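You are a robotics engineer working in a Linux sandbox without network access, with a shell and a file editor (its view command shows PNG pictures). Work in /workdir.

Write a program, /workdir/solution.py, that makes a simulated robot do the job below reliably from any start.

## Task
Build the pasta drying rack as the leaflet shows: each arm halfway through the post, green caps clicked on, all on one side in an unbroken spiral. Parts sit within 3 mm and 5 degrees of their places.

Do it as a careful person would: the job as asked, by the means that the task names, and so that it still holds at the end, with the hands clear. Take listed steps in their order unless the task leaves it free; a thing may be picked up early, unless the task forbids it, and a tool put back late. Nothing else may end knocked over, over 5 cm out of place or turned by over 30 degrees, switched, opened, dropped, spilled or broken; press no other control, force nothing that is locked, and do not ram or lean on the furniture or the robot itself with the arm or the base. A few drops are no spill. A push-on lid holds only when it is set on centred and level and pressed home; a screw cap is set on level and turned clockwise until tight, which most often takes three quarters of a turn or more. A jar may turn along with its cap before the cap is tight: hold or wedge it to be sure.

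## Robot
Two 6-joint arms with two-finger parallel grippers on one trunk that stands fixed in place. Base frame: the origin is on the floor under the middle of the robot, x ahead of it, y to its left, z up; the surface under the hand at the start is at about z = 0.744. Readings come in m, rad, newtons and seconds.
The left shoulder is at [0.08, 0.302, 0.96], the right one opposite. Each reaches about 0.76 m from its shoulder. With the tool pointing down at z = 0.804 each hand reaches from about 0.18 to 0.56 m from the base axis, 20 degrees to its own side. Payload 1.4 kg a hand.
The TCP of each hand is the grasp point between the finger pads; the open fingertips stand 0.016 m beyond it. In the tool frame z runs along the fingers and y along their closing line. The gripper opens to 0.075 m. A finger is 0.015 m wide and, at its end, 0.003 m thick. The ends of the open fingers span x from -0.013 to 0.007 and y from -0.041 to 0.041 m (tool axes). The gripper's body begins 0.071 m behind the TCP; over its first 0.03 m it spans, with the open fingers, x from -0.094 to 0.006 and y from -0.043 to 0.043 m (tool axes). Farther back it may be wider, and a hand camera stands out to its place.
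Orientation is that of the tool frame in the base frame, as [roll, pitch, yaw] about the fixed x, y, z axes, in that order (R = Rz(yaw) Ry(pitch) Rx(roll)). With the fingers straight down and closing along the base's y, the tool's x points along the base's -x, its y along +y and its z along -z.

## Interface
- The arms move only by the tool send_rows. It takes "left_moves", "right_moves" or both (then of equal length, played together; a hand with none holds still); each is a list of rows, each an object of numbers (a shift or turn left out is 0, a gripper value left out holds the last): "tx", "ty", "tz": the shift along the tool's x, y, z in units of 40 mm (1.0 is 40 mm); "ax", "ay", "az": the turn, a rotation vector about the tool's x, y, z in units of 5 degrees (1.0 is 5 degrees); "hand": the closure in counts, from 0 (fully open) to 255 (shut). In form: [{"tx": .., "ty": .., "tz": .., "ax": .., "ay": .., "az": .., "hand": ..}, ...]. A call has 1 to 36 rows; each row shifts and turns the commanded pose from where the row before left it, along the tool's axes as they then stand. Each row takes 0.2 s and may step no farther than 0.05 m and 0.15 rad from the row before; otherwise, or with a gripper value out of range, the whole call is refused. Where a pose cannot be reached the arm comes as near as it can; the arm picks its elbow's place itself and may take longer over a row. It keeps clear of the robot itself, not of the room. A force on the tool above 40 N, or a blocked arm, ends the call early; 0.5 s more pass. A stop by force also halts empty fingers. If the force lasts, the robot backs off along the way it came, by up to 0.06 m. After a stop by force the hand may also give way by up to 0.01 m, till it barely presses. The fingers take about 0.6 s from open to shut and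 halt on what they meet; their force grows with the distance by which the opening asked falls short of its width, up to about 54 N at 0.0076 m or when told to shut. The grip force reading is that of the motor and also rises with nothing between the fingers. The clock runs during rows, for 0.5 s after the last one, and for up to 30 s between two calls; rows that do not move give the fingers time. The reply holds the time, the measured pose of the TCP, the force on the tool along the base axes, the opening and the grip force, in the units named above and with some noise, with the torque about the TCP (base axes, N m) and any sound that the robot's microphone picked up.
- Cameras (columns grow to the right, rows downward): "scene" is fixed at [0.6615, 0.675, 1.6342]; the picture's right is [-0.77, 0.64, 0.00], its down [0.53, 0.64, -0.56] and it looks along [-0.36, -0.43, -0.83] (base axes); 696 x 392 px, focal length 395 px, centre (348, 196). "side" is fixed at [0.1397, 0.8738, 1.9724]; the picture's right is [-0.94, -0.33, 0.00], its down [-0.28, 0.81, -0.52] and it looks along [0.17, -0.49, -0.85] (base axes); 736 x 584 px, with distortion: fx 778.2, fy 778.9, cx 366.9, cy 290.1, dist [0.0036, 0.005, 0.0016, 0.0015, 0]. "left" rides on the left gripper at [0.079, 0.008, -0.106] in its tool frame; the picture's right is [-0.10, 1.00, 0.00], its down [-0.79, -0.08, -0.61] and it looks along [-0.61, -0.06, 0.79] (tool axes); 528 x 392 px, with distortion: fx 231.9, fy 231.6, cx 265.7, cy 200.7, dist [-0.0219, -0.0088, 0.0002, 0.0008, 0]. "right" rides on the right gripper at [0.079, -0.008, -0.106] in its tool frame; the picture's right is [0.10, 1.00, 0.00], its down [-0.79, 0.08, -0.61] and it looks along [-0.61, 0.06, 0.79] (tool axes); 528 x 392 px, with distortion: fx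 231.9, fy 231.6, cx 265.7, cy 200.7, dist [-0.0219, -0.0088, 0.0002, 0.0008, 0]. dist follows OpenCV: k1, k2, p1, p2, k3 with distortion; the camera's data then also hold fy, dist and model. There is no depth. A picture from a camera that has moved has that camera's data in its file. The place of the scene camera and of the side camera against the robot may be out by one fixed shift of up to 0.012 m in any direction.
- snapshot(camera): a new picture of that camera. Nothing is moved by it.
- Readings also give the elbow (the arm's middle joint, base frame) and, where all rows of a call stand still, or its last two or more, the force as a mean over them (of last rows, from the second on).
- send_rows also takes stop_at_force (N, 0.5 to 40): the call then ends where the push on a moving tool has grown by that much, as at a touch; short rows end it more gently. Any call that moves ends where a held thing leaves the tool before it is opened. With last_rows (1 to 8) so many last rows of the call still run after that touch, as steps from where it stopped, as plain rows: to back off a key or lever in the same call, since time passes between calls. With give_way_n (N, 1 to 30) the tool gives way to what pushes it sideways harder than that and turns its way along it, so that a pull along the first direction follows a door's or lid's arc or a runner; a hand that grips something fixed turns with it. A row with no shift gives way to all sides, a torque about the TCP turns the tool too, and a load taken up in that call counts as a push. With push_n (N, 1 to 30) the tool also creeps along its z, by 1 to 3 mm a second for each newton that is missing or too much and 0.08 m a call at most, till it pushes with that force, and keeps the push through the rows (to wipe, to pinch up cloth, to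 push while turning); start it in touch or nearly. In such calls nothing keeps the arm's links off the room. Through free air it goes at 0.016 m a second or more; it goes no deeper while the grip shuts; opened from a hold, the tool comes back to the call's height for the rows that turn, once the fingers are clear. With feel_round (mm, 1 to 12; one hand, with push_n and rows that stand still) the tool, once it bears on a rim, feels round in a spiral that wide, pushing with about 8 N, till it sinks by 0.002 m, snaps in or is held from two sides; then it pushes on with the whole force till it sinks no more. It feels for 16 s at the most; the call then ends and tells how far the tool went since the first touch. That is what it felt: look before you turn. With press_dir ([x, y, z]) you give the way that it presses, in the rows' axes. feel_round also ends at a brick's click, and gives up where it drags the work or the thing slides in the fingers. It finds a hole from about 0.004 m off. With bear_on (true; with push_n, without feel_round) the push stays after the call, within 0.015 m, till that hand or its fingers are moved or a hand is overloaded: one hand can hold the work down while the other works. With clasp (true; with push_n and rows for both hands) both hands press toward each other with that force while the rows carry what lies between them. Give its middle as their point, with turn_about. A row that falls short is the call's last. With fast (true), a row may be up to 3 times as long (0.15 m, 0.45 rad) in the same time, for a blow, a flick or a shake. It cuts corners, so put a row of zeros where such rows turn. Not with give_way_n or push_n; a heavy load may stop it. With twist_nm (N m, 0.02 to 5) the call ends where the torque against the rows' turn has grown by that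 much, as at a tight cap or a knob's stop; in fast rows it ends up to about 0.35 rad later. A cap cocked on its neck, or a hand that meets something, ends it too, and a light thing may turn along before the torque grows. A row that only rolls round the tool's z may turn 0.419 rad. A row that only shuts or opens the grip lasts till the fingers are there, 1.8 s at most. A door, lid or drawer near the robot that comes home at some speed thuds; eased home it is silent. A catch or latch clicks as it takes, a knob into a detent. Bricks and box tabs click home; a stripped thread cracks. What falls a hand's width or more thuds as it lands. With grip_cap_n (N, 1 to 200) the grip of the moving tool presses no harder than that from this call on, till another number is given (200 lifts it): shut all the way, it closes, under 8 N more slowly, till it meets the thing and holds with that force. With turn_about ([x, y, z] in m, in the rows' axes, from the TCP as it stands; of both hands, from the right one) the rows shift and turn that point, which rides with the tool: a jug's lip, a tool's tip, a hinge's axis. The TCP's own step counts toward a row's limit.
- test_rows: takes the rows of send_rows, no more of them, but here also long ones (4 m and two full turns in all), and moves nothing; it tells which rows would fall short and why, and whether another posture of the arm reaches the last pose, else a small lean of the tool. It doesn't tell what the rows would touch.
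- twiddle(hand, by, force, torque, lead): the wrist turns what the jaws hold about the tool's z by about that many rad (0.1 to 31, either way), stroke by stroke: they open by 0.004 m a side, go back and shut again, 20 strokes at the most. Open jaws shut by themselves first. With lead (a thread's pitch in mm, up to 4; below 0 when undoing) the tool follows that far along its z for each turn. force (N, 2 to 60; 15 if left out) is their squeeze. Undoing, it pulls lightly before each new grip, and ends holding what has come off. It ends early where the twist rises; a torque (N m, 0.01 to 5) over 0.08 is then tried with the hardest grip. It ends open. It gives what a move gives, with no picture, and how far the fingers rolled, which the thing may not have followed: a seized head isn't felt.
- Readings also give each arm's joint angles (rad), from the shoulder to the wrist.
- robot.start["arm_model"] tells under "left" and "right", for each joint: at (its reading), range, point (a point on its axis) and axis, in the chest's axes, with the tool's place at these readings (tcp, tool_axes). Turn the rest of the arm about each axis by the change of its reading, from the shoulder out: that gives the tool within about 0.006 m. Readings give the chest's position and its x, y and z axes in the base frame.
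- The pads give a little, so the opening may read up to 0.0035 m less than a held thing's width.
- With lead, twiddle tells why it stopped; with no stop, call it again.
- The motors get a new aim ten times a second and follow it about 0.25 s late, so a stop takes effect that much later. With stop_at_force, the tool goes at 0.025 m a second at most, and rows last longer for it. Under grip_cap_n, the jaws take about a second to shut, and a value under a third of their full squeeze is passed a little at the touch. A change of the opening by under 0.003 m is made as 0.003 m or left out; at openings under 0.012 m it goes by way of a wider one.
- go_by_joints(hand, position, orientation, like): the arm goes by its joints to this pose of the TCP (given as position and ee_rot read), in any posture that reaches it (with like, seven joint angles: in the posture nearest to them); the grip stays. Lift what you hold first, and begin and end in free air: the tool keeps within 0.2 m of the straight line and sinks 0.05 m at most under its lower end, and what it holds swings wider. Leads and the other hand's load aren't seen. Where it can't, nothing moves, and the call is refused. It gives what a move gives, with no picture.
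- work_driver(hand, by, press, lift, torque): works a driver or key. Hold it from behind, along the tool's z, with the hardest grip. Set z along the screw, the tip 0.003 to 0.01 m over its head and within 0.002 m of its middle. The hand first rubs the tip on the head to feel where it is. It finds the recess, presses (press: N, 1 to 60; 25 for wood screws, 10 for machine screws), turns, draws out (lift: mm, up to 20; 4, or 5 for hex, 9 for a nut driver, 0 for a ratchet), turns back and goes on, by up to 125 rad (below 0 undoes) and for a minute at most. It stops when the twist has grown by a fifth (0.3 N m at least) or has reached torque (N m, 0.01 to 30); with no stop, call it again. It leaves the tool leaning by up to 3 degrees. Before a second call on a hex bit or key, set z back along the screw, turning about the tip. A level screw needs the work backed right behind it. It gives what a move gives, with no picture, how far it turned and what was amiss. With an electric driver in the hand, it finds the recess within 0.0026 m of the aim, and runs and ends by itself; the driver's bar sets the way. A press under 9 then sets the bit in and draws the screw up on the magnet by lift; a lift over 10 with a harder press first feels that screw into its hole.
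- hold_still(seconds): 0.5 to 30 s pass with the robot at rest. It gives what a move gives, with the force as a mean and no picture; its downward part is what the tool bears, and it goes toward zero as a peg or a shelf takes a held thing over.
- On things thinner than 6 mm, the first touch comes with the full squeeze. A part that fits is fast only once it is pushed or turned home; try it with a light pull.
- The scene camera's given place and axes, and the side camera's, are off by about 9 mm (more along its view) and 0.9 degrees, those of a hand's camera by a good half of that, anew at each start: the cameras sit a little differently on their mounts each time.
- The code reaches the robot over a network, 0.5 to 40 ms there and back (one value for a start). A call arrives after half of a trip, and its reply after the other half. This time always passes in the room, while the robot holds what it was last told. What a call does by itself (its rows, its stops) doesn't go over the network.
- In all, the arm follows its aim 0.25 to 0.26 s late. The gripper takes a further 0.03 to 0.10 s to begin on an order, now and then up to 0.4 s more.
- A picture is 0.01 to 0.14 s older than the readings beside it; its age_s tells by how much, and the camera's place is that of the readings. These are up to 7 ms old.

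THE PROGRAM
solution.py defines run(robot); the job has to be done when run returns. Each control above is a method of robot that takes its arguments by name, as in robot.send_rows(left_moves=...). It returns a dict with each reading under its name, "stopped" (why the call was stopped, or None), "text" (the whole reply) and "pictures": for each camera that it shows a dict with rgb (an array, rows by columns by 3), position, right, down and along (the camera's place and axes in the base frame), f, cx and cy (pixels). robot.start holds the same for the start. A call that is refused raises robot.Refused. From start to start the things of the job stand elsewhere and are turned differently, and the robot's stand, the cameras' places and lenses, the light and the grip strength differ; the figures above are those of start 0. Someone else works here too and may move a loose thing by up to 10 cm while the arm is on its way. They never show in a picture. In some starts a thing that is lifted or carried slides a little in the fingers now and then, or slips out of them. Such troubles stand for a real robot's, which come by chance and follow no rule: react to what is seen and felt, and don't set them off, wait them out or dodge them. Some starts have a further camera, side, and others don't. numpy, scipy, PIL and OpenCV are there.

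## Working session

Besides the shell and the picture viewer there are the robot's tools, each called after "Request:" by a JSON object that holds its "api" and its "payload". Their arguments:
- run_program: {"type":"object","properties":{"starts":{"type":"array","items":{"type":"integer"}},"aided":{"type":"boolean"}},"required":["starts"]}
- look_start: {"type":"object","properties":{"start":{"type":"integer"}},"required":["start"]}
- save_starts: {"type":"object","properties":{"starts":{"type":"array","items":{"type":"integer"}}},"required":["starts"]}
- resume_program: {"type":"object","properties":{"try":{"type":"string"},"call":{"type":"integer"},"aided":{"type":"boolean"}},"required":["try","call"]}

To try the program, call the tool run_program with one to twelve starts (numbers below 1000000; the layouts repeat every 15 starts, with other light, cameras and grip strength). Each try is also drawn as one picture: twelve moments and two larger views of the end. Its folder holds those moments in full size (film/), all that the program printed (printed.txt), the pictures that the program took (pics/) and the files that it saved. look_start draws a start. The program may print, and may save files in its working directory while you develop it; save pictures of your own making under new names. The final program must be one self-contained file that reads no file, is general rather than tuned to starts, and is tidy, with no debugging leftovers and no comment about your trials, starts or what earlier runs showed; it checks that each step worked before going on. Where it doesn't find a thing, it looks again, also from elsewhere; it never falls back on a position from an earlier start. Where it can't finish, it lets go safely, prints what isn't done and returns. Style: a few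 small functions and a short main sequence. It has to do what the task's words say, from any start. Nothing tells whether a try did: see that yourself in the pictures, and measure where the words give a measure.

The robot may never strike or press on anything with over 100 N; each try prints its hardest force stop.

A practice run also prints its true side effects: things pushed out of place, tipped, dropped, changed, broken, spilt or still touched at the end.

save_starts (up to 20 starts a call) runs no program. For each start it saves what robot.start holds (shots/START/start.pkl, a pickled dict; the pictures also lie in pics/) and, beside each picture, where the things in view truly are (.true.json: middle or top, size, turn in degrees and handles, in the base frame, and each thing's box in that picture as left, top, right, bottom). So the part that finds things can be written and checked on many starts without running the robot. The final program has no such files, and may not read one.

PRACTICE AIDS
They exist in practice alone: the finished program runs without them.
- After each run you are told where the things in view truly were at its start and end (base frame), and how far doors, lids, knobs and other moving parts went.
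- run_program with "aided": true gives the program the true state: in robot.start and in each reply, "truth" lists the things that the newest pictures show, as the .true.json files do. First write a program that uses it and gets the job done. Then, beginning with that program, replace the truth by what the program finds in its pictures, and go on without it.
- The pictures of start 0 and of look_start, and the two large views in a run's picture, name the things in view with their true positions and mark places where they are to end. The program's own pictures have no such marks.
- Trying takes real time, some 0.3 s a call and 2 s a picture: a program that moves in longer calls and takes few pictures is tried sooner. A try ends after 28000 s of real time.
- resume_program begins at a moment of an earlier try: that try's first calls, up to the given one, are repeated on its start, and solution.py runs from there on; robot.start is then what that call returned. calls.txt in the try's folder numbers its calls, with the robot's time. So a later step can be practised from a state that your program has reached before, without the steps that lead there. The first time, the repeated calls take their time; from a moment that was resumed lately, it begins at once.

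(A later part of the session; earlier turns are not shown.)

View /workdir/tmp/a.png

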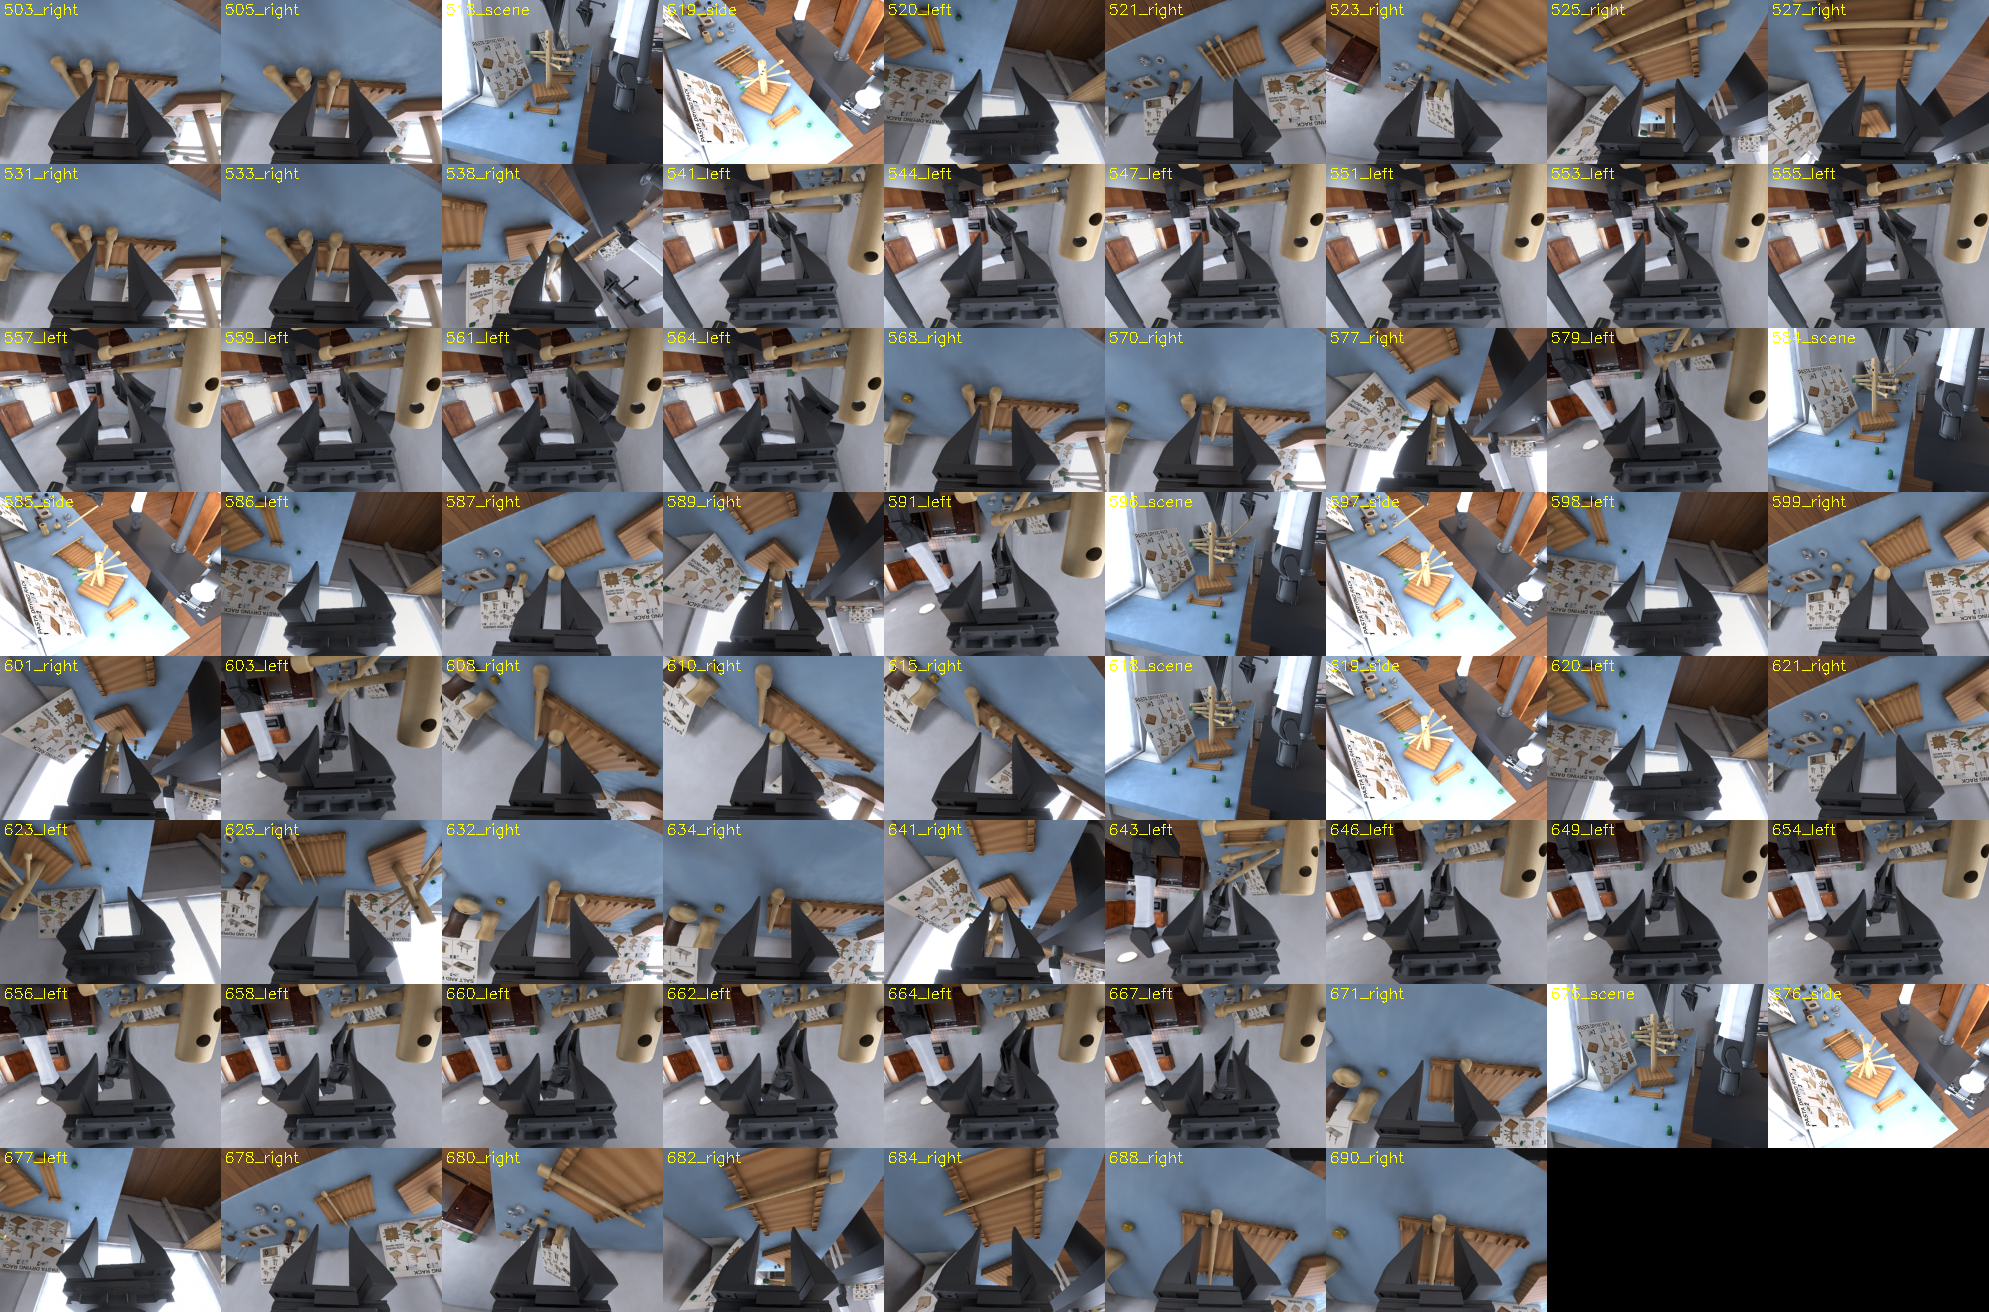

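```bash
cd /workdir && cat dev/cfg.py && wc -l src/*.py && cat src/g_rig.py src/h_survey.py
```

```text
LAST=6
   109 src/a_geometry.py
   130 src/b_shapes.py
   401 src/c_vision.py
   133 src/d_armmodel.py
   231 src/e_find.py
   122 src/f_plan.py
   207 src/g_rig.py
   170 src/h_survey.py
   256 src/i_handling.py
   215 src/j_post.py
   302 src/k_arms.py
   238 src/l_caps.py
   136 src/m_main.py
     2 src/z_dev.py
  2652 total
# ---------------------------------------------------------------- moving and looking

ARMS, CAPS = [f"arm {k}" for k in range(6)], [f"cap {k}" for k in range(6)]
PLAY_ON_REST = spread((0.3, 0.5, 2.5), (0.3, 0.1, 0.1))
EMPTY = 0.006


def rows_between(A, B):
    """The fewest rows that lead from one tool pose to another."""
    count = int((norm(offset(A, B).reshape(2, 3), axis=1) / [0.049, 0.148]).max()) + 1
    stations = [between(A, B, share) for share in np.linspace(0, 1, count + 1)]
    steps = [offset(A, B) / np.repeat([0.04, 5 * DEG], 3) for A, B in zip(stations, stations[1:])]
    return [dict(zip(("tx", "ty", "tz", "ax", "ay", "az"), step.tolist())) for step in steps]


def paced(hand, path, speed):
    """Joint angles, one set for each row, along a finely divided path; it starts and ends gently."""
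    tools = [link_poses(FOOT[hand], q)[-1] for q in path]
    steps = np.array([norm(offset(A, B).reshape(2, 3), axis=1) for A, B in zip(tools, tools[1:])])
    done = np.r_[0, np.cumsum((steps / [0.2 * speed, 0.62 * speed]).max(1) + 1e-6)]
    index = np.arange(1, int(done[-1] + min(done[-1], 2)) + 2)
    share = np.cumsum(np.minimum(np.minimum(index, index[::-1]), 3))
    return np.array([np.interp(done[-1] * share / share[-1], done, angles) for angles in np.transpose(path)]).T


def viewpoints(limb, target, axis, distances, pitches, earlier):
    """Tool poses that aim the camera at a point of a rod; first come those across the rod and the earlier views."""
    views = []
    for distance, yaw, pitch, aside in itertools.product(distances, range(-140, 141, 20), pitches, (-25, 0, 25)):
        gaze = tool_pose(target, yaw * DEG, pitch * DEG) @ pose(-distance * Z)
        T = gaze @ pose(turn=aside * DEG * X) @ pose(turn=16 * DEG * Y) @ pose(-limb.mount[:3, 3])
        q = limb.angles(T)
        if leeway(q) > 0.08:
            rays = np.array([gaze[:3, 3], *earlier]) - target
            knowledge = sum((np.eye(3) - np.outer(unit(ray), unit(ray))) / (ray @ ray) for ray in rays)
            doubt = np.sqrt(np.trace(inv(knowledge + 1e3 * np.outer(axis, axis) + 8 * np.eye(3))))
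            views.append((doubt + 0.05 * span(q, limb.q) + 0.0004 * abs(aside) + 0.05 * (gaze[:3, 2] @ axis) ** 2, T))
    return [T for _, T in sorted(views, key=lambda view: view[0])]


class Rig:
    """The robot, together with what it knows of itself and of the things on the table."""

    def __init__(self, robot):
        self.robot, self.reply, self.world, self.terrain = robot, robot.start, World(), Terrain()
        self.casts, self.limbs, self.threaded, self.taken_from = {}, {}, {}, {}
        self.spot, self.clicked, self.setbacks, self.doubtful, self.fallen = None, False, 0, set(), set()
        for camera, data in robot.start["pictures"].items():
            self.casts[camera], given = colour_cast(data), Picture(camera, data).given_pose
            if camera in HANDS:
                self.limbs[camera] = Limb(self.world, camera, tool_reading(robot.start, camera), given)
            else:
                self.world.put(camera + " camera", None, given, spread(10, 0.7))
        self.world.put("trunk", None, pose(), shape=TRUNK)
        self.world.put("table", None, pose(0.742 * Z), spread(8 * Z, 0))
        for name, shape in {"base": BASE, "post": POST, "post rest": POST_REST, "arm rest": ARM_REST,
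                            **dict.fromkeys(CAPS, CAP)}.items():
            self.world.put(name, "table", NOWHERE, shape=shape)
        for i, name in enumerate(ARMS):
            place = pose(np.array([0, 45 * (2.5 - i), 20]) * MM) @ LYING
            self.world.put(name, "arm rest", place, PLAY_ON_REST, ARM)
            self.world.seat(name, "arm rest", place, PLAY_ON_REST)

    def held(self, hand):
        return next(iter(self.world.on(hand)), None)

    def take_in(self, reply):
        self.reply = reply
        self.clicked |= "snap" in reply["text"] or "click" in reply["text"]
        for hand, limb in self.limbs.items():
            limb.width = reply[hand + "_grip_width"]
            limb.follow(tool_reading(reply, hand))

    def reset_aim(self, hand):
        """Rows count from the motors' last aim; where that is in doubt, it is set to where the arm is."""
        limb = self.limbs[hand]
        limb.aim, limb.aim_known, limb.push = tool_reading(self.reply, hand), True, TOUCHING
        with contextlib.suppress(self.robot.Refused):
            self.take_in(self.robot.go_by_joints(hand=hand, position=list(self.reply[hand + "_position"]),
                                                 orientation=list(self.reply[hand + "_ee_rot"])))

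    def send(self, rows):
        """Plays the rows of one hand or both."""
        try:
            self.take_in(self.robot.send_rows(**{hand + "_moves": rows[hand] for hand in rows}))
        except self.robot.Refused as refusal:
            for hand in rows:
                self.limbs[hand].aim_known = False
            raise Setback(refusal) from refusal
        for hand in rows:
            self.limbs[hand].aim_known &= not self.reply["stopped"] and "out of reach" not in self.reply["text"]
        for hand, limb in self.limbs.items():
            if (name := self.held(hand)) and limb.width < EMPTY:
                self.release(name)
                limb.aim_known = False
                self.lose(name)
                raise Setback(f"{name} slipped out of the {hand} hand")
        if self.reply["stopped"]:
            raise Setback("an arm was stopped on its way")

    def release(self, name):
        """Takes in that a thing is left to its seat or to the table."""
        seat = self.world.frames[name].seat
        self.world.attach(name, seat[0] if seat else "table")
        self.world.unsettle([name], 1.5)

    def lose(self, name):
        """Takes in that a thing may have fallen, unless it has a seat."""
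        self.doubtful.add(name)
        if not self.world.frames[name].seat:
            self.fallen.add(name)
            self.world.put(name, "table", NOWHERE)

    def drive(self, aims):
        """Sends the motors of one arm or both through these sets of angles."""
        rows = {}
        for hand, angles in aims.items():
            tools = [self.limbs[hand].aim] + [link_poses(FOOT[hand], q)[-1] for q in angles]
            rows[hand], self.limbs[hand].aim = sum(map(rows_between, tools, tools[1:]), []), tools[-1]
        count = max(map(len, rows.values()))
        for first in range(0, count, 36):
            self.send({hand: (rows[hand] + [{}] * count)[first:min(first + 36, count)] for hand in rows})

    def follow(self, paths, pushes):
        """Drives along paths of joint angles; a hand with a push bears on something."""
        for hand in paths:
            if not self.limbs[hand].aim_known:
                self.reset_aim(hand)
        self.drive({hand: self.limbs[hand].aims(path, pushes.get(hand)) for hand, path in paths.items()})
        for hand in paths:
            limb = self.limbs[hand]
            if limb.lag() > (0.07 if pushes.get(hand) else 0.025):
                limb.aim_known = False
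                raise Setback(f"the {hand} arm did not get where it was sent")
            if not pushes.get(hand):
                limb.learn_drift()

    def space(self, hand, **options):
        return Space(self.limbs[hand], self.terrain, **options)

    def travel(self, hand, T):
        """Brings the tool to a pose by a way that keeps clear of everything."""
        limb = self.limbs[hand]
        route, limb.refuge = self.space(hand).route(limb.angles(T)), None
        limb.aim_known &= span(limb.q, limb.wanted) < 0.01
        if span(route[0], route[-1]) > 0.008:
            rows = [paced(hand, np.linspace(a, b, 20), 0.21) for a, b in zip(route, route[1:])]
            self.follow({hand: np.vstack(rows)}, {})
        limb.refuge = T

    def glide(self, hand, *poses, speed=0.08, push=None):
        """Moves the tool through these poses on straight lines."""
        self.follow({hand: paced(hand, self.limbs[hand].line(poses), speed)}, {hand: push})

    def settle(self, hand, T, place, tolerance):
        """Nudges the tool toward T until its miss at a place, in mm along that place's axes, is small; gives it."""
        for attempt in range(10):
            miss = offset(place, self.world[hand] @ inv(T) @ place)[:3] / MM
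            LOG('   settle', hand, miss)  # DEV
            if norm(miss / tolerance) < 1 + attempt / 8:
                break
            self.glide(hand, T)
        return norm(miss)

    def grip(self, hand, width):
        """Opens or shuts the fingers; gives the opening that they come to."""
        closure = {"hand": float(np.clip(255 * (1 - width / 0.075), 0, 255))}
        self.limbs[hand].shut = width == 0
        self.send({hand: [closure, closure]})
        return self.limbs[hand].width

    def picture(self, camera):
        picture = Picture(camera, self.robot.snapshot(camera=camera)["pictures"][camera], self.casts[camera])
        if camera in HANDS:
            self.limbs[camera].sight(picture)
        return picture

    def check(self, camera, names, moved=1.0, if_in_view=False):
        """Fits all parts to a new picture. The named ones, which may have moved by so many mm, must show."""
        world, picture = self.world, self.picture(camera)
        if if_in_view:
            names = [name for name in names if len(Outline(world, picture, [name]).pixels) >= 10]
        world.unsettle(names, moved)
        shares = fit(world, picture, world.parts())
        for name in names:
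            if shares.get(name, 0) < 0.5 and not fit_nearby(world, picture, name):
                self.doubtful.add(name)
                raise Setback(name + " did not show where expected")
        return picture

    def look_from(self, hand, name, points, distances=(0.18, 0.23, 0.3), pitches=(0, 20, 40, 58, 74),
                  earlier=(), reserved=()):
        """Takes a hand's camera where it sees these points of a rod, keeping out of the reserved bodies."""
        points, space = apply(self.world[name], points), self.space(hand, reserved=reserved)
        others = self.world.copy()
        others.put(hand + " foot", None, NOWHERE)
        for part in others.parts(name):
            others.frames[part].shape = None
        for T in viewpoints(self.limbs[hand], points.mean(0), self.world[name][:3, 2], distances, pitches, earlier):
            others.put(hand, None, T)
            camera = others[hand + " camera"]
            x, y, z = apply(inv(camera), points).T
            framed = (np.abs(x) < 0.95 * z) & (np.abs(y) < 0.72 * z)
            if framed.all() and not others.hidden(camera[:3, 3], points).any() and space.merit(T) > 0.012:
                self.travel(hand, T)
                return self.world[hand + " camera"][:3, 3]
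        raise NoWay(f"the {hand} hand gets no view of {name}")
# ---------------------------------------------------------------- the survey

AS_LAID_OUT = {"arm rest": functools.partial(level_guesses, all_round(pose(), 2)),
               "base": functools.partial(level_guesses, all_round(pose(BASE_THICK * MM * Z), 4)),
               "post": functools.partial(level_guesses, lying(POST, 33, 90)),
               **dict.fromkeys(CAPS, functools.partial(cap_guesses, [STANDING]))}
CAP_STANCES = [STANDING, STANDING @ pose(turn=np.pi * X), *all_round(ON_ITS_SIDE, 18)]
SIDE = {LEFT: 1, RIGHT: -1}
PARKING = [(20, 0.23, 1.06, 76), (25, 0.33, 1.1, 50), (25, 0.37, 1.1, 60)]
LOOKOUTS = [(0, 0.27, 1.08, 72), (-25, 0.4, 1.1, 60), (10, 0.42, 1.08, 62), (-40, 0.3, 1.04, 80),
            (30, 0.28, 1.04, 80), (-10, 0.48, 1.02, 66)]


def lookout(hand, outward, reach, height, pitch):
    """A tool pose high over the table, turned outward from straight ahead."""
    yaw = SIDE[hand] * outward * DEG
    at = FOOT[hand][:3, 3] * (X + Y) + [reach * np.cos(yaw), reach * np.sin(yaw), height]
    return tool_pose(at, yaw, pitch * DEG)


def park(rig, *hands):
    """Takes hands out of the way, to the first place that has room for them and what they hold."""
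    for hand in hands:
        space, places = rig.space(hand), [lookout(hand, *place) for place in PARKING + LOOKOUTS]
        rig.travel(hand, next((T for T in places if space.merit(T) > 0.003), places[0]))


def missing(world, names):
    return [name for name in names if world[name][0, 3] < -1]


def need(world, names):
    if missing(world, names):
        raise Setback("not found: " + ", ".join(missing(world, names)))


def at_hand(world, names):
    """Those of some like parts whose places are known; there has to be one."""
    known = [name for name in names if not missing(world, [name])]
    need(world, known or names)
    return known


def loose_things(rig):
    """The things that are neither held nor built in, each with a function that guesses where it may have got to."""
    anyhow = {**AS_LAID_OUT,
              **dict.fromkeys(["post", *ARMS], functools.partial(rod_guesses, rig.terrain, rig.taken_from)),
              **dict.fromkeys(CAPS, functools.partial(cap_guesses, [STANDING, *all_round(ON_ITS_SIDE, 5)]))}
    return {name: guesses for name, guesses in anyhow.items()
            if rig.world.frames[name].parent in ("table", "arm rest") and rig.world.parts(name)}


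def review(rig, picture, shares, name, guesses):
    """Forgets a thing that is plainly not where it was, and seeks a better place for one that shows only poorly."""
    world, parts = rig.world, rig.world.parts(name)
    share = np.median([shares.get(part, 1) + 0.1 * marks_shown(world, picture, part) for part in parts])
    steep = unit(world[picture.camera][:3, 3] - world[name][:3, 3])[2] > 0.6
    if share < 0.4 and steep and in_view(world, picture, parts[0]) > 0.7:
        LOG('   forget', name)  # DEV
        world.put(name, "table", NOWHERE)
    elif share < 0.92 and name in rig.doubtful.difference(CAPS, missing(world, [name])):
        second = world.copy()
        found = find(second, picture, name, guesses, max(share + 0.05, 0.78), rig.taken_from.get(name))
        if found and not agree(world[parts[-1]], second[parts[-1]], 0.1):
            LOG('   flip', name, share, 1)  # DEV
            world.become(second)


def review_slide(world, picture, shares, arm):
    """Takes in that a threaded arm has slid along its hole, if it shows better and no less of it shows that way."""
    before = min(shares.get(part, 1) for part in world.parts(arm))
    share, slid = slid_to_fit(world, picture, arm, 40)
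    as_much = share * in_view(slid, picture, arm) > 0.9 * before * in_view(world, picture, arm)
    if as_much and share > max(before + 0.1, 0.7):
        LOG('   slid', arm, share, offset(world[arm], slid[arm])[2] / MM)  # DEV
        world.become(slid)


def agree(A, B, length):
    """Whether two poses have the same z axis, so far to either side."""
    return all(norm(apply(A - B, end * length * Z)) < 0.015 for end in (-1, 1))


def study(rig, picture, wanted):
    """Sets a picture's camera by the things already known, then looks in it for the missing ones."""
    world = rig.world
    shares = fit(world, picture, world.parts())
    camera_set = max(shares.values(), default=0) >= 0.5
    for name in wanted if camera_set else ():
        review(rig, picture, shares, name, wanted[name])
    for cap, double in itertools.combinations(CAPS, 2):
        if double in wanted and agree(world[cap], world[double], 0):
            world.put(double, "table", NOWHERE)
    for name in missing(world, wanted):
        if name not in world.on("arm rest") + missing(world, CAPS)[1:]:
            rig.doubtful.add(name)
            needed = 0.75 if name in ARMS else 0.7
            camera_set |= find(world, picture, name, wanted[name], needed, rig.taken_from.get(name))
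    if "post" in rig.taken_from and missing(world, ["post"]):
        find_post_in_socket(world, picture)
    if shares.get("post", 0) >= 0.5 and not rig.threaded and world.frames["post"].parent not in HANDS:
        roll_post_to_its_holes(world, picture)
    if camera_set:
        for arm in rig.threaded.values():
            if rig.doubtful.intersection(world.parts(arm)):
                review_slide(world, picture, shares, arm)
        rig.terrain.add(world, picture)


def survey(rig, wanted, least_views=0):
    """Looks from more and more places until the wanted things are found."""
    park(rig, *HANDS)
    for camera in sorted(rig.casts, key=lambda camera: (camera in HANDS, camera)):
        study(rig, rig.picture(camera), wanted)
    for count, (place, hand) in enumerate(itertools.product(LOOKOUTS, HANDS)):
        if count >= least_views and not missing(rig.world, wanted):
            return
        if rig.space(hand).merit(lookout(hand, *place)) > 0.01:
            rig.travel(hand, lookout(hand, *place))
            study(rig, rig.picture(hand), wanted)


def close_views(rig, name, points, distances):
    """Pictures of a thing from two sides and from above, taken by the nearer hand as far as it can."""
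    eyes = []
    for hand in sorted(HANDS, key=lambda hand: norm(rig.world[name][:3, 3] - FOOT[hand][:3, 3])):
        with contextlib.suppress(NoWay):
            while len(eyes) < 3:
                eyes.append(rig.look_from(hand, name, points, distances, (40, 55) if len(eyes) < 2 else (70, 85), eyes))
                yield rig.picture(hand)
        park(rig, hand)


def examine_cap(rig, cap):
    """Finds out whether a cap stands, as is likely unless it has fallen, or is upside down or lies, and which way."""
    world, doubt, scores = rig.world, spread((6, 6, 1.5), 7 * Z), np.zeros(len(CAP_STANCES))
    spot = pose(world.frames[cap].local[:3, 3] - CAP_HALF * MM * Z)
    for picture in close_views(rig, cap, [0 * Z], (0.16, 0.19, 0.24, 0.3)):
        fit(world, picture, [name for name in world.parts() if name not in rig.doubtful])
        scores += [try_guess(world.copy(), picture, cap, spot, stance, doubt) - 0.4 for stance in CAP_STANCES]
        scores[0] += 0.03 if cap in rig.fallen else 0.13
        LOG('   stance', cap, scores.argmax(), np.int32(scores * 100))  # DEV
    world.put(cap, "table", spot @ CAP_STANCES[scores.argmax()] if scores.max() >= 0 else NOWHERE)
    world.loosen(cap, doubt / 2, about=pose(world[cap][:3, 3]))


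def examine_rod(rig, name):
    """Finds out just how a rod lies, and forgets it if it does not show from close by."""
    world, middle, score = rig.world, rig.world.frames[name].shape.centre, 0
    for picture in close_views(rig, name, [middle - 0.12 * Z, middle + 0.12 * Z], (0.24, 0.3)):
        world.loosen(name, spread(3, 1))
        study(rig, picture, {name: loose_things(rig)[name]})
        score += fit(world.copy(), picture, [name]).get(name, 0) - 0.65
        LOG('   rod', name, round(score, 2))  # DEV
    if score < 0:
        rig.lose(name)


def look_again(rig, least_views=0):
    """Finds whatever has fallen or been moved, and looks closely at how it lies."""
    world = rig.world
    world.unsettle(set(world.parts("table")) - set(missing(world, world.parts())), 2)
    rig.doubtful.add("base")
    survey(rig, loose_things(rig), least_views)
    for name in sorted(rig.doubtful):
        if name != "base" and name in world.on("table") and not missing(world, [name]):
            park(rig, *HANDS)
            (examine_cap if name in CAPS else examine_rod)(rig, name)
        rig.doubtful.remove(name)
    need(world, ["base", "post"])
```

```bash
cd /workdir && cat src/k_arms.py src/m_main.py
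```

```text
# ---------------------------------------------------------------- holding arms, turning the rack

HEAD, TAIL = -1, 1
CAP_SEAT = ARM_END - CAP_HALF
TURNING_FORCE, POST_ROCKS = 4.0, 1.3 * DEG


def end_grasps(world, arm, end):
    """Grasps of one end of an arm, with their costs."""
    flip = pose(turn=np.pi * X * (end == TAIL))
    along = CAP_SEAT if end == HEAD or world.on(arm) else ARM_TIP - 12
    top = from_the_top(world[arm] @ flip)
    return [((abs(roll) + 2 * abs(pitch - 55)) * 3e-5, flip @ rod_grasp(-along, pitch, top + roll))
            for pitch in range(25, 101, 15) for roll in range(-105, 106, 15)]


def holding_merit(space, T):
    return space.merit(T, backed(T))


def hold_end(rig, hand, arm, end, grasp=None):
    world, space = rig.world, rig.space(hand, width=OPENING)
    if grasp is None:
        grasp = best_of(end_grasps(world, arm, end), lambda grasp: holding_merit(space, world[arm] @ grasp),
                        "hold " + arm, 0.011)
    name = world.on(arm)[0] if end == TAIL and world.on(arm) else arm
    take_hold(rig, hand, name, inv(world[name]) @ world[arm] @ grasp)


def off_centre(world, arm):
    """How far an arm has gone beyond the middle of its hole."""
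    return offset(world["post"] @ world.frames[arm].seat[1], world[arm])[2]


def slide_arm(rig, hand, camera):
    """Slides the held arm to near the middle of its hole. Friction rocks the post, so it is led a little downhill."""
    world, arm = rig.world, rig.held(hand)
    level = unit(world[arm][:3, 2] * (X + Y))

    def slide(way):
        goal, axis = off_centre(world, arm) + way, unit(level - np.sign(way) * POST_ROCKS * Z)
        middle = (world["post"] @ world.frames[arm].seat[1])[:3, 3]
        motion = pose(middle + goal * axis, np.cross(world[arm][:3, 2], axis)) @ pose(-world[arm][:3, 3])
        rig.glide(hand, motion @ world[hand], speed=0.05, push=TOUCHING)
        rig.check(camera, ["post", arm], 2)
        LOG('  thread', round(goal / MM), offset(world["post"] @ world.frames[arm].seat[1], world[arm]) / spread(1, 1))  # DEV
        return abs(off_centre(world, arm) - goal) < 0.01

    for _ in range(10):
        way = np.clip(-off_centre(world, arm), -0.031, 0.031)
        if abs(way) < 0.006:
            return
        if not slide(way):
            slide(-0.01 * np.sign(way))
    raise Setback(arm + " is stuck in the post")


def watch(rig, hand, arm):
    """The camera with which to watch a hand slide an arm: that of the other hand, if it can get a view."""
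    world, home = rig.world, pose(-off_centre(rig.world, arm) * rig.world[arm][:3, 2]) @ rig.world[hand]
    with contextlib.suppress(NoWay):
        rig.look_from(OTHER[hand], arm, [-0.07 * Z, 0.135 * Z], distances=(0.25, 0.3), pitches=(20, 35, 50),
                      reserved=rig.space(hand).swept(backed(world[hand]), home, backed(home)))
        return OTHER[hand]
    LOG('  best', 'NO VIEW ' + arm, (0, 0))  # DEV
    return hand


def centre_and_let_go(rig, hand, arm, moved):
    """Slides the arm that a hand has hold of to the middle of its hole."""
    world, camera = rig.world, watch(rig, hand, arm)
    rig.check(camera, [arm, "post"], moved)
    world.attach(arm, hand)
    slide_arm(rig, hand, camera)
    for attempt in range(6):
        LOG('  centre', round(off_centre(world, arm) / MM, 1))  # DEV
        if abs(off_centre(world, arm)) < (0.7 + 0.1 * attempt) * MM:
            break
        rig.settle(hand, pose(-off_centre(world, arm) * world[arm][:3, 2]) @ world[hand], world[arm], (4, 4, 0.5))
        rig.check(camera, [arm, "post"])
    let_go(rig, hand)
    rig.check(camera, [arm, "post"])
    LOG('  centre end', round(off_centre(world, arm) / MM, 1))  # DEV


def centre_arm(rig, arm):
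    """Takes a threaded arm by the handiest end and centres it."""
    ways = sorted(itertools.product(HANDS, (HEAD, TAIL)),
                  key=lambda way: norm(apply(rig.world[arm], way[1] * 0.13 * Z) - FOOT[way[0]][:3, 3]))
    for hand, end in ways:
        with contextlib.suppress(NoWay):
            hold_end(rig, hand, arm, end)
            break
    else:
        raise NoWay("no way to hold " + arm)
    centre_and_let_go(rig, hand, arm, moved=1)
    park(rig, *HANDS)


def plan_stroke(rig, turn):
    """The most of a turn that can be done at once: its angle, the arm, the left hand's end and both grasps."""
    world, count = rig.world, int(abs(turn) / (10 * DEG)) + 1
    stages = [move_rack(world.copy(), 0, turn * i / count) for i in range(count + 1)]
    spaces = {hand: [later_space(rig, hand, stage) for stage in stages] for hand in HANDS}

    def share(hand, arm, grasp):
        merits = (holding_merit(space, stage[arm] @ grasp) for space, stage in zip(spaces[hand], stages))
        return (len(list(itertools.takewhile(lambda merit: merit > 0.01, merits))) - 1) / count

    def start(arm, end):
        return np.sign(turn) * wrap(heading(end * world[arm][:3, 2]) - np.pi / 2)

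    strokes, ideal = [], -min(abs(turn) / 2, 40 * DEG)
    levers = sorted(itertools.product(world.on("post"), (HEAD, TAIL)), key=lambda lever: abs(start(*lever) - ideal))
    for arm, end in levers[:3]:
        most = min(1, (75 * DEG - start(arm, end)) / abs(turn))
        with contextlib.suppress(NoWay):
            grasps = {hand: best_of(end_grasps(world, arm, end * SIDE[hand]), functools.partial(share, hand, arm),
                                    "turn the rack", most) for hand in HANDS}
            strokes.append((turn * min(most, *(share(hand, arm, grasps[hand]) for hand in HANDS)), arm, end, grasps))
            if strokes[-1][0] == turn:
                break
    if not strokes:
        raise NoWay("no way to turn the rack")
    return max(strokes, key=lambda stroke: abs(stroke[0]))


def swing(rig, turn, force):
    """Both hands, on the ends of an arm, go round the post and push along their way; gives how far they got."""
    world, paths, pushes = rig.world, {}, {}
    before = np.array([apply(world[hand], PINCH / 2) for hand in HANDS])
    post, rows = world["post"][:3, 3], int(abs(turn) / (3.5 * DEG)) + 2
    motions = [pose(post, turn * (i + 1) / rows * Z) @ pose(-post) for i in range(rows)]
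    for hand, pinch in zip(HANDS, before):
        path = rig.limbs[hand].line([motion @ world[hand] for motion in motions])
        paths[hand] = [piece[-1] for piece in np.split(path, rows)]
        pushes[hand] = pinch, force * np.cross(Z, unit((pinch - post) * (X + Y)))
    try:
        rig.follow(paths, pushes)
    finally:
        after = np.array([apply(world[hand], PINCH / 2) for hand in HANDS])
        turned = wrap(heading(after[0] - after[1]) - heading(before[0] - before[1]))
        move_rack(world, np.mean(after - before, axis=0), turned)
    LOG('  swing', round(turn / DEG, 1), round(turned / DEG, 1), np.mean(after - before, axis=0) / MM)  # DEV
    return turned


def turn_rack(rig, k, direction):
    """Turns the rack, with a hand on each end of an arm, until hole k points this way."""
    world = rig.world
    for tolerance in (4, 10, 10, 12, 12):
        turn = wrap(direction - hole_heading(world["post"], k))
        LOG('turn', round(turn / DEG))  # DEV
        if abs(turn) < tolerance * DEG:
            return
        stroke, arm, end, grasps = plan_stroke(rig, turn)
        park(rig, RIGHT)
        for hand in HANDS:
            hold_end(rig, hand, arm, end * SIDE[hand], grasps[hand])
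        slack = 3 * DEG * np.sign(stroke)
        left = stroke + slack
        for force in TURNING_FORCE * np.array([1, 1.3, 1.6]):
            if left / slack > 1:
                left -= swing(rig, left, force * np.sign(stroke))
        swing(rig, -slack, 0)
        let_go(rig, LEFT)
        centre_and_let_go(rig, RIGHT, arm, moved=5)
        park(rig, LEFT)
    raise Setback("the rack did not turn")


def facing(rig, k, window, directions, plan):
    """Makes a plan for work at hole k; the rack is turned if the hole points badly or the work keeps failing."""
    if not rig.threaded:
        return plan()
    now = hole_heading(rig.world["post"], k) / DEG
    if not window[0] < now < window[1]:
        turn_rack(rig, k, directions[0] * DEG)
    elif rig.setbacks > 3:
        turn_rack(rig, k, max(directions, key=lambda direction: abs(direction - now)) * DEG)
    for direction in directions[1:]:
        with contextlib.suppress(NoWay):
            return plan()
        turn_rack(rig, k, direction * DEG)
    return plan()


# ---------------------------------------------------------------- threading arms

TIP = pose(ARM_TIP * MM * Z)
THROUGH = ARM_TIP + POST_RADIUS
PLAY_IN_HOLE = spread((0.4, 0.4, 100), (1, 1, 1000))
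ROLLS = sorted(range(-105, 106, 15), key=abs)
ARM_HOLDS = [(abs(pitch - 65) * 1e-4 + (along + CAP_SEAT) * 2e-4, (along, pitch))
             for along in (-CAP_SEAT, -62) for pitch in range(40, 101, 5)]
MAKESHIFT_HOLDS = (LEFT, 120), (RIGHT, -CAP_SEAT), (RIGHT, -62), (LEFT, 0), (RIGHT, 0), (RIGHT, 120), (LEFT, -CAP_SEAT)
BY_THE_TIP = pose(turn=np.pi * X) @ rod_grasp(-120, 55, 0), rod_grasp(120, 120, 0)
BY_THE_MIDDLE = pose(turn=np.pi * X) @ rod_grasp(0, 80, 0), rod_grasp(0, 90, 0)


def in_hole(k, depth, roll):
    return hole(k) @ pose((depth - THROUGH) * MM * Z, roll * DEG * Z)


def upright_roll(world, arm):
    """The roll in its hole with which the hand that holds an arm is right above it."""
    return -heading((inv(world[arm]) @ world[RIGHT])[:3, 2]) / DEG


def threading_poses(world, arm, k, roll):
    poses = [tool_for(world, RIGHT, arm, world["post"] @ in_hole(k, depth, roll)) for depth in (-25, 70, THROUGH)]
    return poses + [backed(poses[-1])]


def threading_merit(world, room, arm, k, grasp):
    later = holding(world, RIGHT, arm, grasp)
    run_up = room.above_ground(apply(world["post"] @ in_hole(k, -25, 0), ARM.points))
    return min(run_up, max(room.merit(*threading_poses(later, arm, k, roll)) for roll in ROLLS))


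def first_hole(world):
    """The rack cannot be turned until it has an arm, so that goes into the lowest hole that points a handy way."""
    return next((k for k in (0, 1) if hole_heading(world["post"], k) > 33 * DEG), 2)


def first_arm_merit(rig, quarter):
    """How much room the first arm would have, with the post in this quarter of its socket."""
    world = move_rack(rig.world.copy(), np.r_[rig.spot, 0] - rig.world["base"][:3, 3], 0)
    stand_post(world, quarter)
    room, k = later_space(rig, RIGHT, world), first_hole(world)
    return max(threading_merit(world, room, ARMS[0], k, rod_grasp(-CAP_SEAT, pitch, 0)) for pitch in (50, 65, 80))


def threading_grasp(rig, arm, k):
    merit = functools.partial(threading_merit, rig.world, later_space(rig, RIGHT, rig.world), arm, k)
    return best_of([(cost / 2, rod_grasp(*hold, 0)) for cost, hold in ARM_HOLDS], merit, "thread " + arm)


def plan_arm(rig, k):
    """The hand, the loose arm and the grasp that suit hole k best; if need be, the grasp is changed later."""
    world, spaces = rig.world, {hand: later_space(rig, hand, rig.world) for hand in HANDS}
    loose = sorted(at_hand(world, [arm for arm in ARMS if arm not in rig.threaded.values()]),
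                   key=lambda arm: (arm in world.on("arm rest"), norm(world[arm][:2, 3] - rig.spot)))
    later_merit = functools.cache(lambda *hold: threading_merit(world, spaces[RIGHT], loose[0], k, rod_grasp(*hold, 0)))

    def grasp(arm, along, pitch):
        low = apply(inv(world["table"]) @ world[arm], along * MM * Z)[2] < 0.014
        return rod_grasp(along, pitch, from_the_top(world[arm]), PINCH * (1.4 if low else 0.5))

    def merit_now(option):
        return 2 * picking_merit(spaces[option[0]], world[option[1]] @ grasp(*option[1:]))

    options = [(cost + 0.001 * i, (RIGHT, arm, *hold)) for i, arm in enumerate(loose) for cost, hold in ARM_HOLDS]
    try:
        option = best_of(options, lambda option: min(merit_now(option), later_merit(*option[2:])), "take an arm", 0.016)
    except NoWay:
        threading_grasp(rig, loose[0], k)
        options = [(0.002 * (i + j) + abs(pitch - 80) * 1e-4, (hand, arm, along, pitch)) for i, arm in enumerate(loose)
                   for j, (hand, along) in enumerate(MAKESHIFT_HOLDS) for pitch in range(40, 141, 10)]
        option = best_of(options, merit_now, "take an arm", 0.016)
    return option[0], option[1], grasp(*option[1:])


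def regrip_arm(rig, arm, k):
    """Passes an arm from hand to hand until the right one holds it as hole k needs."""
    world = rig.world
    for _ in range(4):
        hand, room = world.frames[arm].parent, later_space(rig, RIGHT, world)
        grasp = inv(world[arm]) @ world[hand]
        if hand == RIGHT and grasp[2, 3] < 0.003 and threading_merit(world, room, arm, k, grasp) > 0.003:
            return
        if hand == LEFT and grasp[2, 3] > -0.03:
            hand_over(rig, hand, threading_grasp(rig, arm, k))
        else:
            hand_over(rig, hand, *(BY_THE_TIP if grasp[2, 3] < 0.05 else BY_THE_MIDDLE))
    raise NoWay(f"no way to hold {arm} for threading")


def thread_arm(rig, k):
    world, arm, room = rig.world, rig.held(RIGHT), later_space(rig, RIGHT, rig.world)
    roll = best_of([(abs(roll) * 5e-5, upright_roll(world, arm) + roll) for roll in ROLLS],
                   lambda roll: room.merit(*threading_poses(world, arm, k, roll)), "thread " + arm, 0.03)

    def tool(depth):
        return tool_for(world, RIGHT, arm, world["post"] @ in_hole(k, depth, roll))

    park(rig, LEFT)
    bring(rig, RIGHT, world["post"] @ in_hole(k, -25, roll))
    eyes, way = [], rig.space(RIGHT).swept(*threading_poses(world, arm, k, roll))
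    for depth in (-12, -8):
        eyes = [rig.look_from(LEFT, arm, [TIP[:3, 3], 0.8 * TIP[:3, 3]], earlier=eyes, reserved=way)]
        rig.check(LEFT, ["post", arm], 0.2)
        rig.glide(RIGHT, tool(depth))
    feel_in(rig, RIGHT, LEFT, "post", in_hole(k, 0.5, roll) @ TIP, TIP, depth=11, force=0.5)
    rig.glide(RIGHT, tool(28), speed=0.05, push=TOUCHING)
    rig.check(LEFT, ["post", arm], 2)
    if norm(offset(world["post"] @ in_hole(k, 28, roll) @ TIP, world[arm] @ TIP)[:3]) > 0.012:
        raise Setback(arm + " is stuck in the mouth of its hole")
    rig.threaded[k], world.frames[arm].seat = arm, ("post", in_hole(k, THROUGH, roll), PLAY_IN_HOLE)
    slide_arm(rig, RIGHT, LEFT)
    let_go(rig, RIGHT)
    rig.check(LEFT, ["post", arm])
# ---------------------------------------------------------------- the job

def look_around(rig):
    survey(rig, AS_LAID_OUT, least_views=6)
    need(rig.world, AS_LAID_OUT)
    rig.world.put("post rest", "table", spot_under(rig.world.frames["post"].local, 0.132 * Z))
    park(rig, RIGHT)
    rig.spot, rig.doubtful = work_spot(rig), set()


def mount_arm(rig, k):
    LOG('ARM', k, round(hole_heading(rig.world["post"], k) / DEG))  # DEV
    if k not in rig.threaded:
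        if not set(map(rig.held, HANDS)) & set(ARMS):
            least = 60 if k + 1 in rig.threaded else 33
            window, directions = (least, 115), (max(least + 14, 47 + 30 * (k % 3)), 70, 90)
            pick(rig, *facing(rig, k, window, directions, lambda: plan_arm(rig, k)))
        arm, = set(map(rig.held, HANDS)) & set(ARMS)
        regrip_arm(rig, arm, k)
        fetch_far_caps(rig, arm, k)
        thread_arm(rig, k)
    park(rig, LEFT)
    if abs(off_centre(rig.world, rig.threaded[k])) > 0.012:
        centre_arm(rig, rig.threaded[k])


def mount_first_arm(rig):
    mount_arm(rig, min(rig.threaded, default=first_hole(rig.world)))


def measure_arms(rig):
    """Looks the rack over from both sides and places each arm along its hole by the mean of these views."""
    world, readings = rig.world, {arm: [] for arm in ARMS}
    for hand in HANDS:
        for tier in TIERS:
            ends = [apply(hole(k), end * ARM_END * MM * Z) for k in tier for end in (HEAD, TAIL)]
            with contextlib.suppress(NoWay):
                rig.look_from(hand, "post", ends, distances=(0.27, 0.32, 0.37), pitches=(10, 20, 30, 42))
                picture = rig.check(hand, [rig.threaded[k] for k in tier], 2)
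                for arm in ARMS:
                    share, seen = slid_to_fit(world, picture, arm, 5)
                    if share >= 0.5:
                        readings[arm].append((off_centre(seen, arm), seen.doubt(arm)[2] ** -2))
        park(rig, hand)
    for arm in ARMS:
        if not readings[arm]:
            raise Setback(arm + " did not show with its cap")
        values, weights = np.transpose(readings[arm])
        world.relabel(arm, pose((np.average(values, weights=weights) - off_centre(world, arm)) * Z))
    LOG('off', np.array([off_centre(world, rig.threaded[k]) for k in range(6)]) / MM, [len(r) for r in readings.values()])  # DEV


def true_up(rig):
    """Slides back any arm that has crept off centre."""
    for tolerance in (1.4, 1.6, 1.8, 2.0, 2.0):
        measure_arms(rig)
        astray = [arm for arm in ARMS if abs(off_centre(rig.world, arm)) > tolerance * MM]
        if not astray:
            return
        for arm in astray:
            centre_arm(rig, arm)
    raise Setback("not all arms are halfway through")


def free_hands(rig):
    """Draws the hands back from whatever they were at; loose parts stay in them."""
    for hand in HANDS:
        limb, name = rig.limbs[hand], rig.held(hand)
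        if limb.shut and (not name or rig.world.frames[name].seat):
            rig.doubtful.update(rig.threaded.values())
            let_go(rig, hand)
        elif limb.refuge is not None:
            rig.glide(hand, limb.refuge, push=TOUCHING)


def recover(rig, thoroughly):
    """Frees the hands and looks where things are; if thoroughly, it also empties them and tidies up."""
    free_hands(rig)
    if rig.spot is None:
        return
    for hand in filter(rig.held, HANDS if thoroughly else ()):
        with contextlib.suppress(NoWay):
            put_back(rig, hand)
    if thoroughly:
        rig.doubtful.update(rig.threaded.values(), awkward_caps(rig), rig.fallen)
    look_again(rig, least_views=2 * thoroughly)
    gather_caps(rig)
    if thoroughly and rig.world.on("base") and not rig.held(LEFT) and norm(rig.spot - rig.world["base"][:2, 3]) > 0.025:
        slide_rack(rig)
    park(rig, *HANDS)


def persist(rig, step, *args):
    """Does a step; after a setback it looks round and tries again."""
    reason = None
    for attempt in range(TRIES):
        rig.setbacks = attempt
        try:
            if reason:
                recover(rig, thoroughly=attempt > 2 or attempt > 1 and isinstance(reason, NoWay))
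            return step(rig, *args)
        except (Setback, np.linalg.LinAlgError) as setback:
            LOG('SETBACK', repr(setback), [f.name for f in __import__('traceback').extract_tb(setback.__traceback__)][1:])  # DEV
            reason = setback
    raise Setback(reason)


TRIES, TIERS = 6, ((0, 1, 2), (3, 4, 5))
STEPS = [(look_around,), (gather_caps,), (mount_post,), (slide_rack,), (mount_first_arm,),
         *((mount_arm, k) for k in (0, 1, 2)), *((mount_cap, k) for k in (2, 1, 0)),
         *((mount_arm, k) for k in (3, 4, 5)), *((mount_cap, k) for k in (5, 4, 3)), (true_up,)]


def clear_hands(rig):
    """Puts back whatever the hands still hold and takes them out of the way, as far as that can be done."""
    with contextlib.suppress(Setback):
        free_hands(rig)
    for hand in HANDS:
        with contextlib.suppress(Setback):
            if rig.held(hand):
                put_back(rig, hand)
        with contextlib.suppress(Setback):
            park(rig, hand)


def run(robot):
    rig, to_do = Rig(robot), list(STEPS)
    try:
        while to_do:
            persist(rig, *to_do[0])
            to_do.pop(0)
        print("The rack is built.")
    except Setback as setback:
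        print(f"Gave up: {setback}.")
        print("Not done:", ", ".join(" ".join([*step.__name__.split("_"), *map(str, args)]) for step, *args in to_do))
    clear_hands(rig)
```

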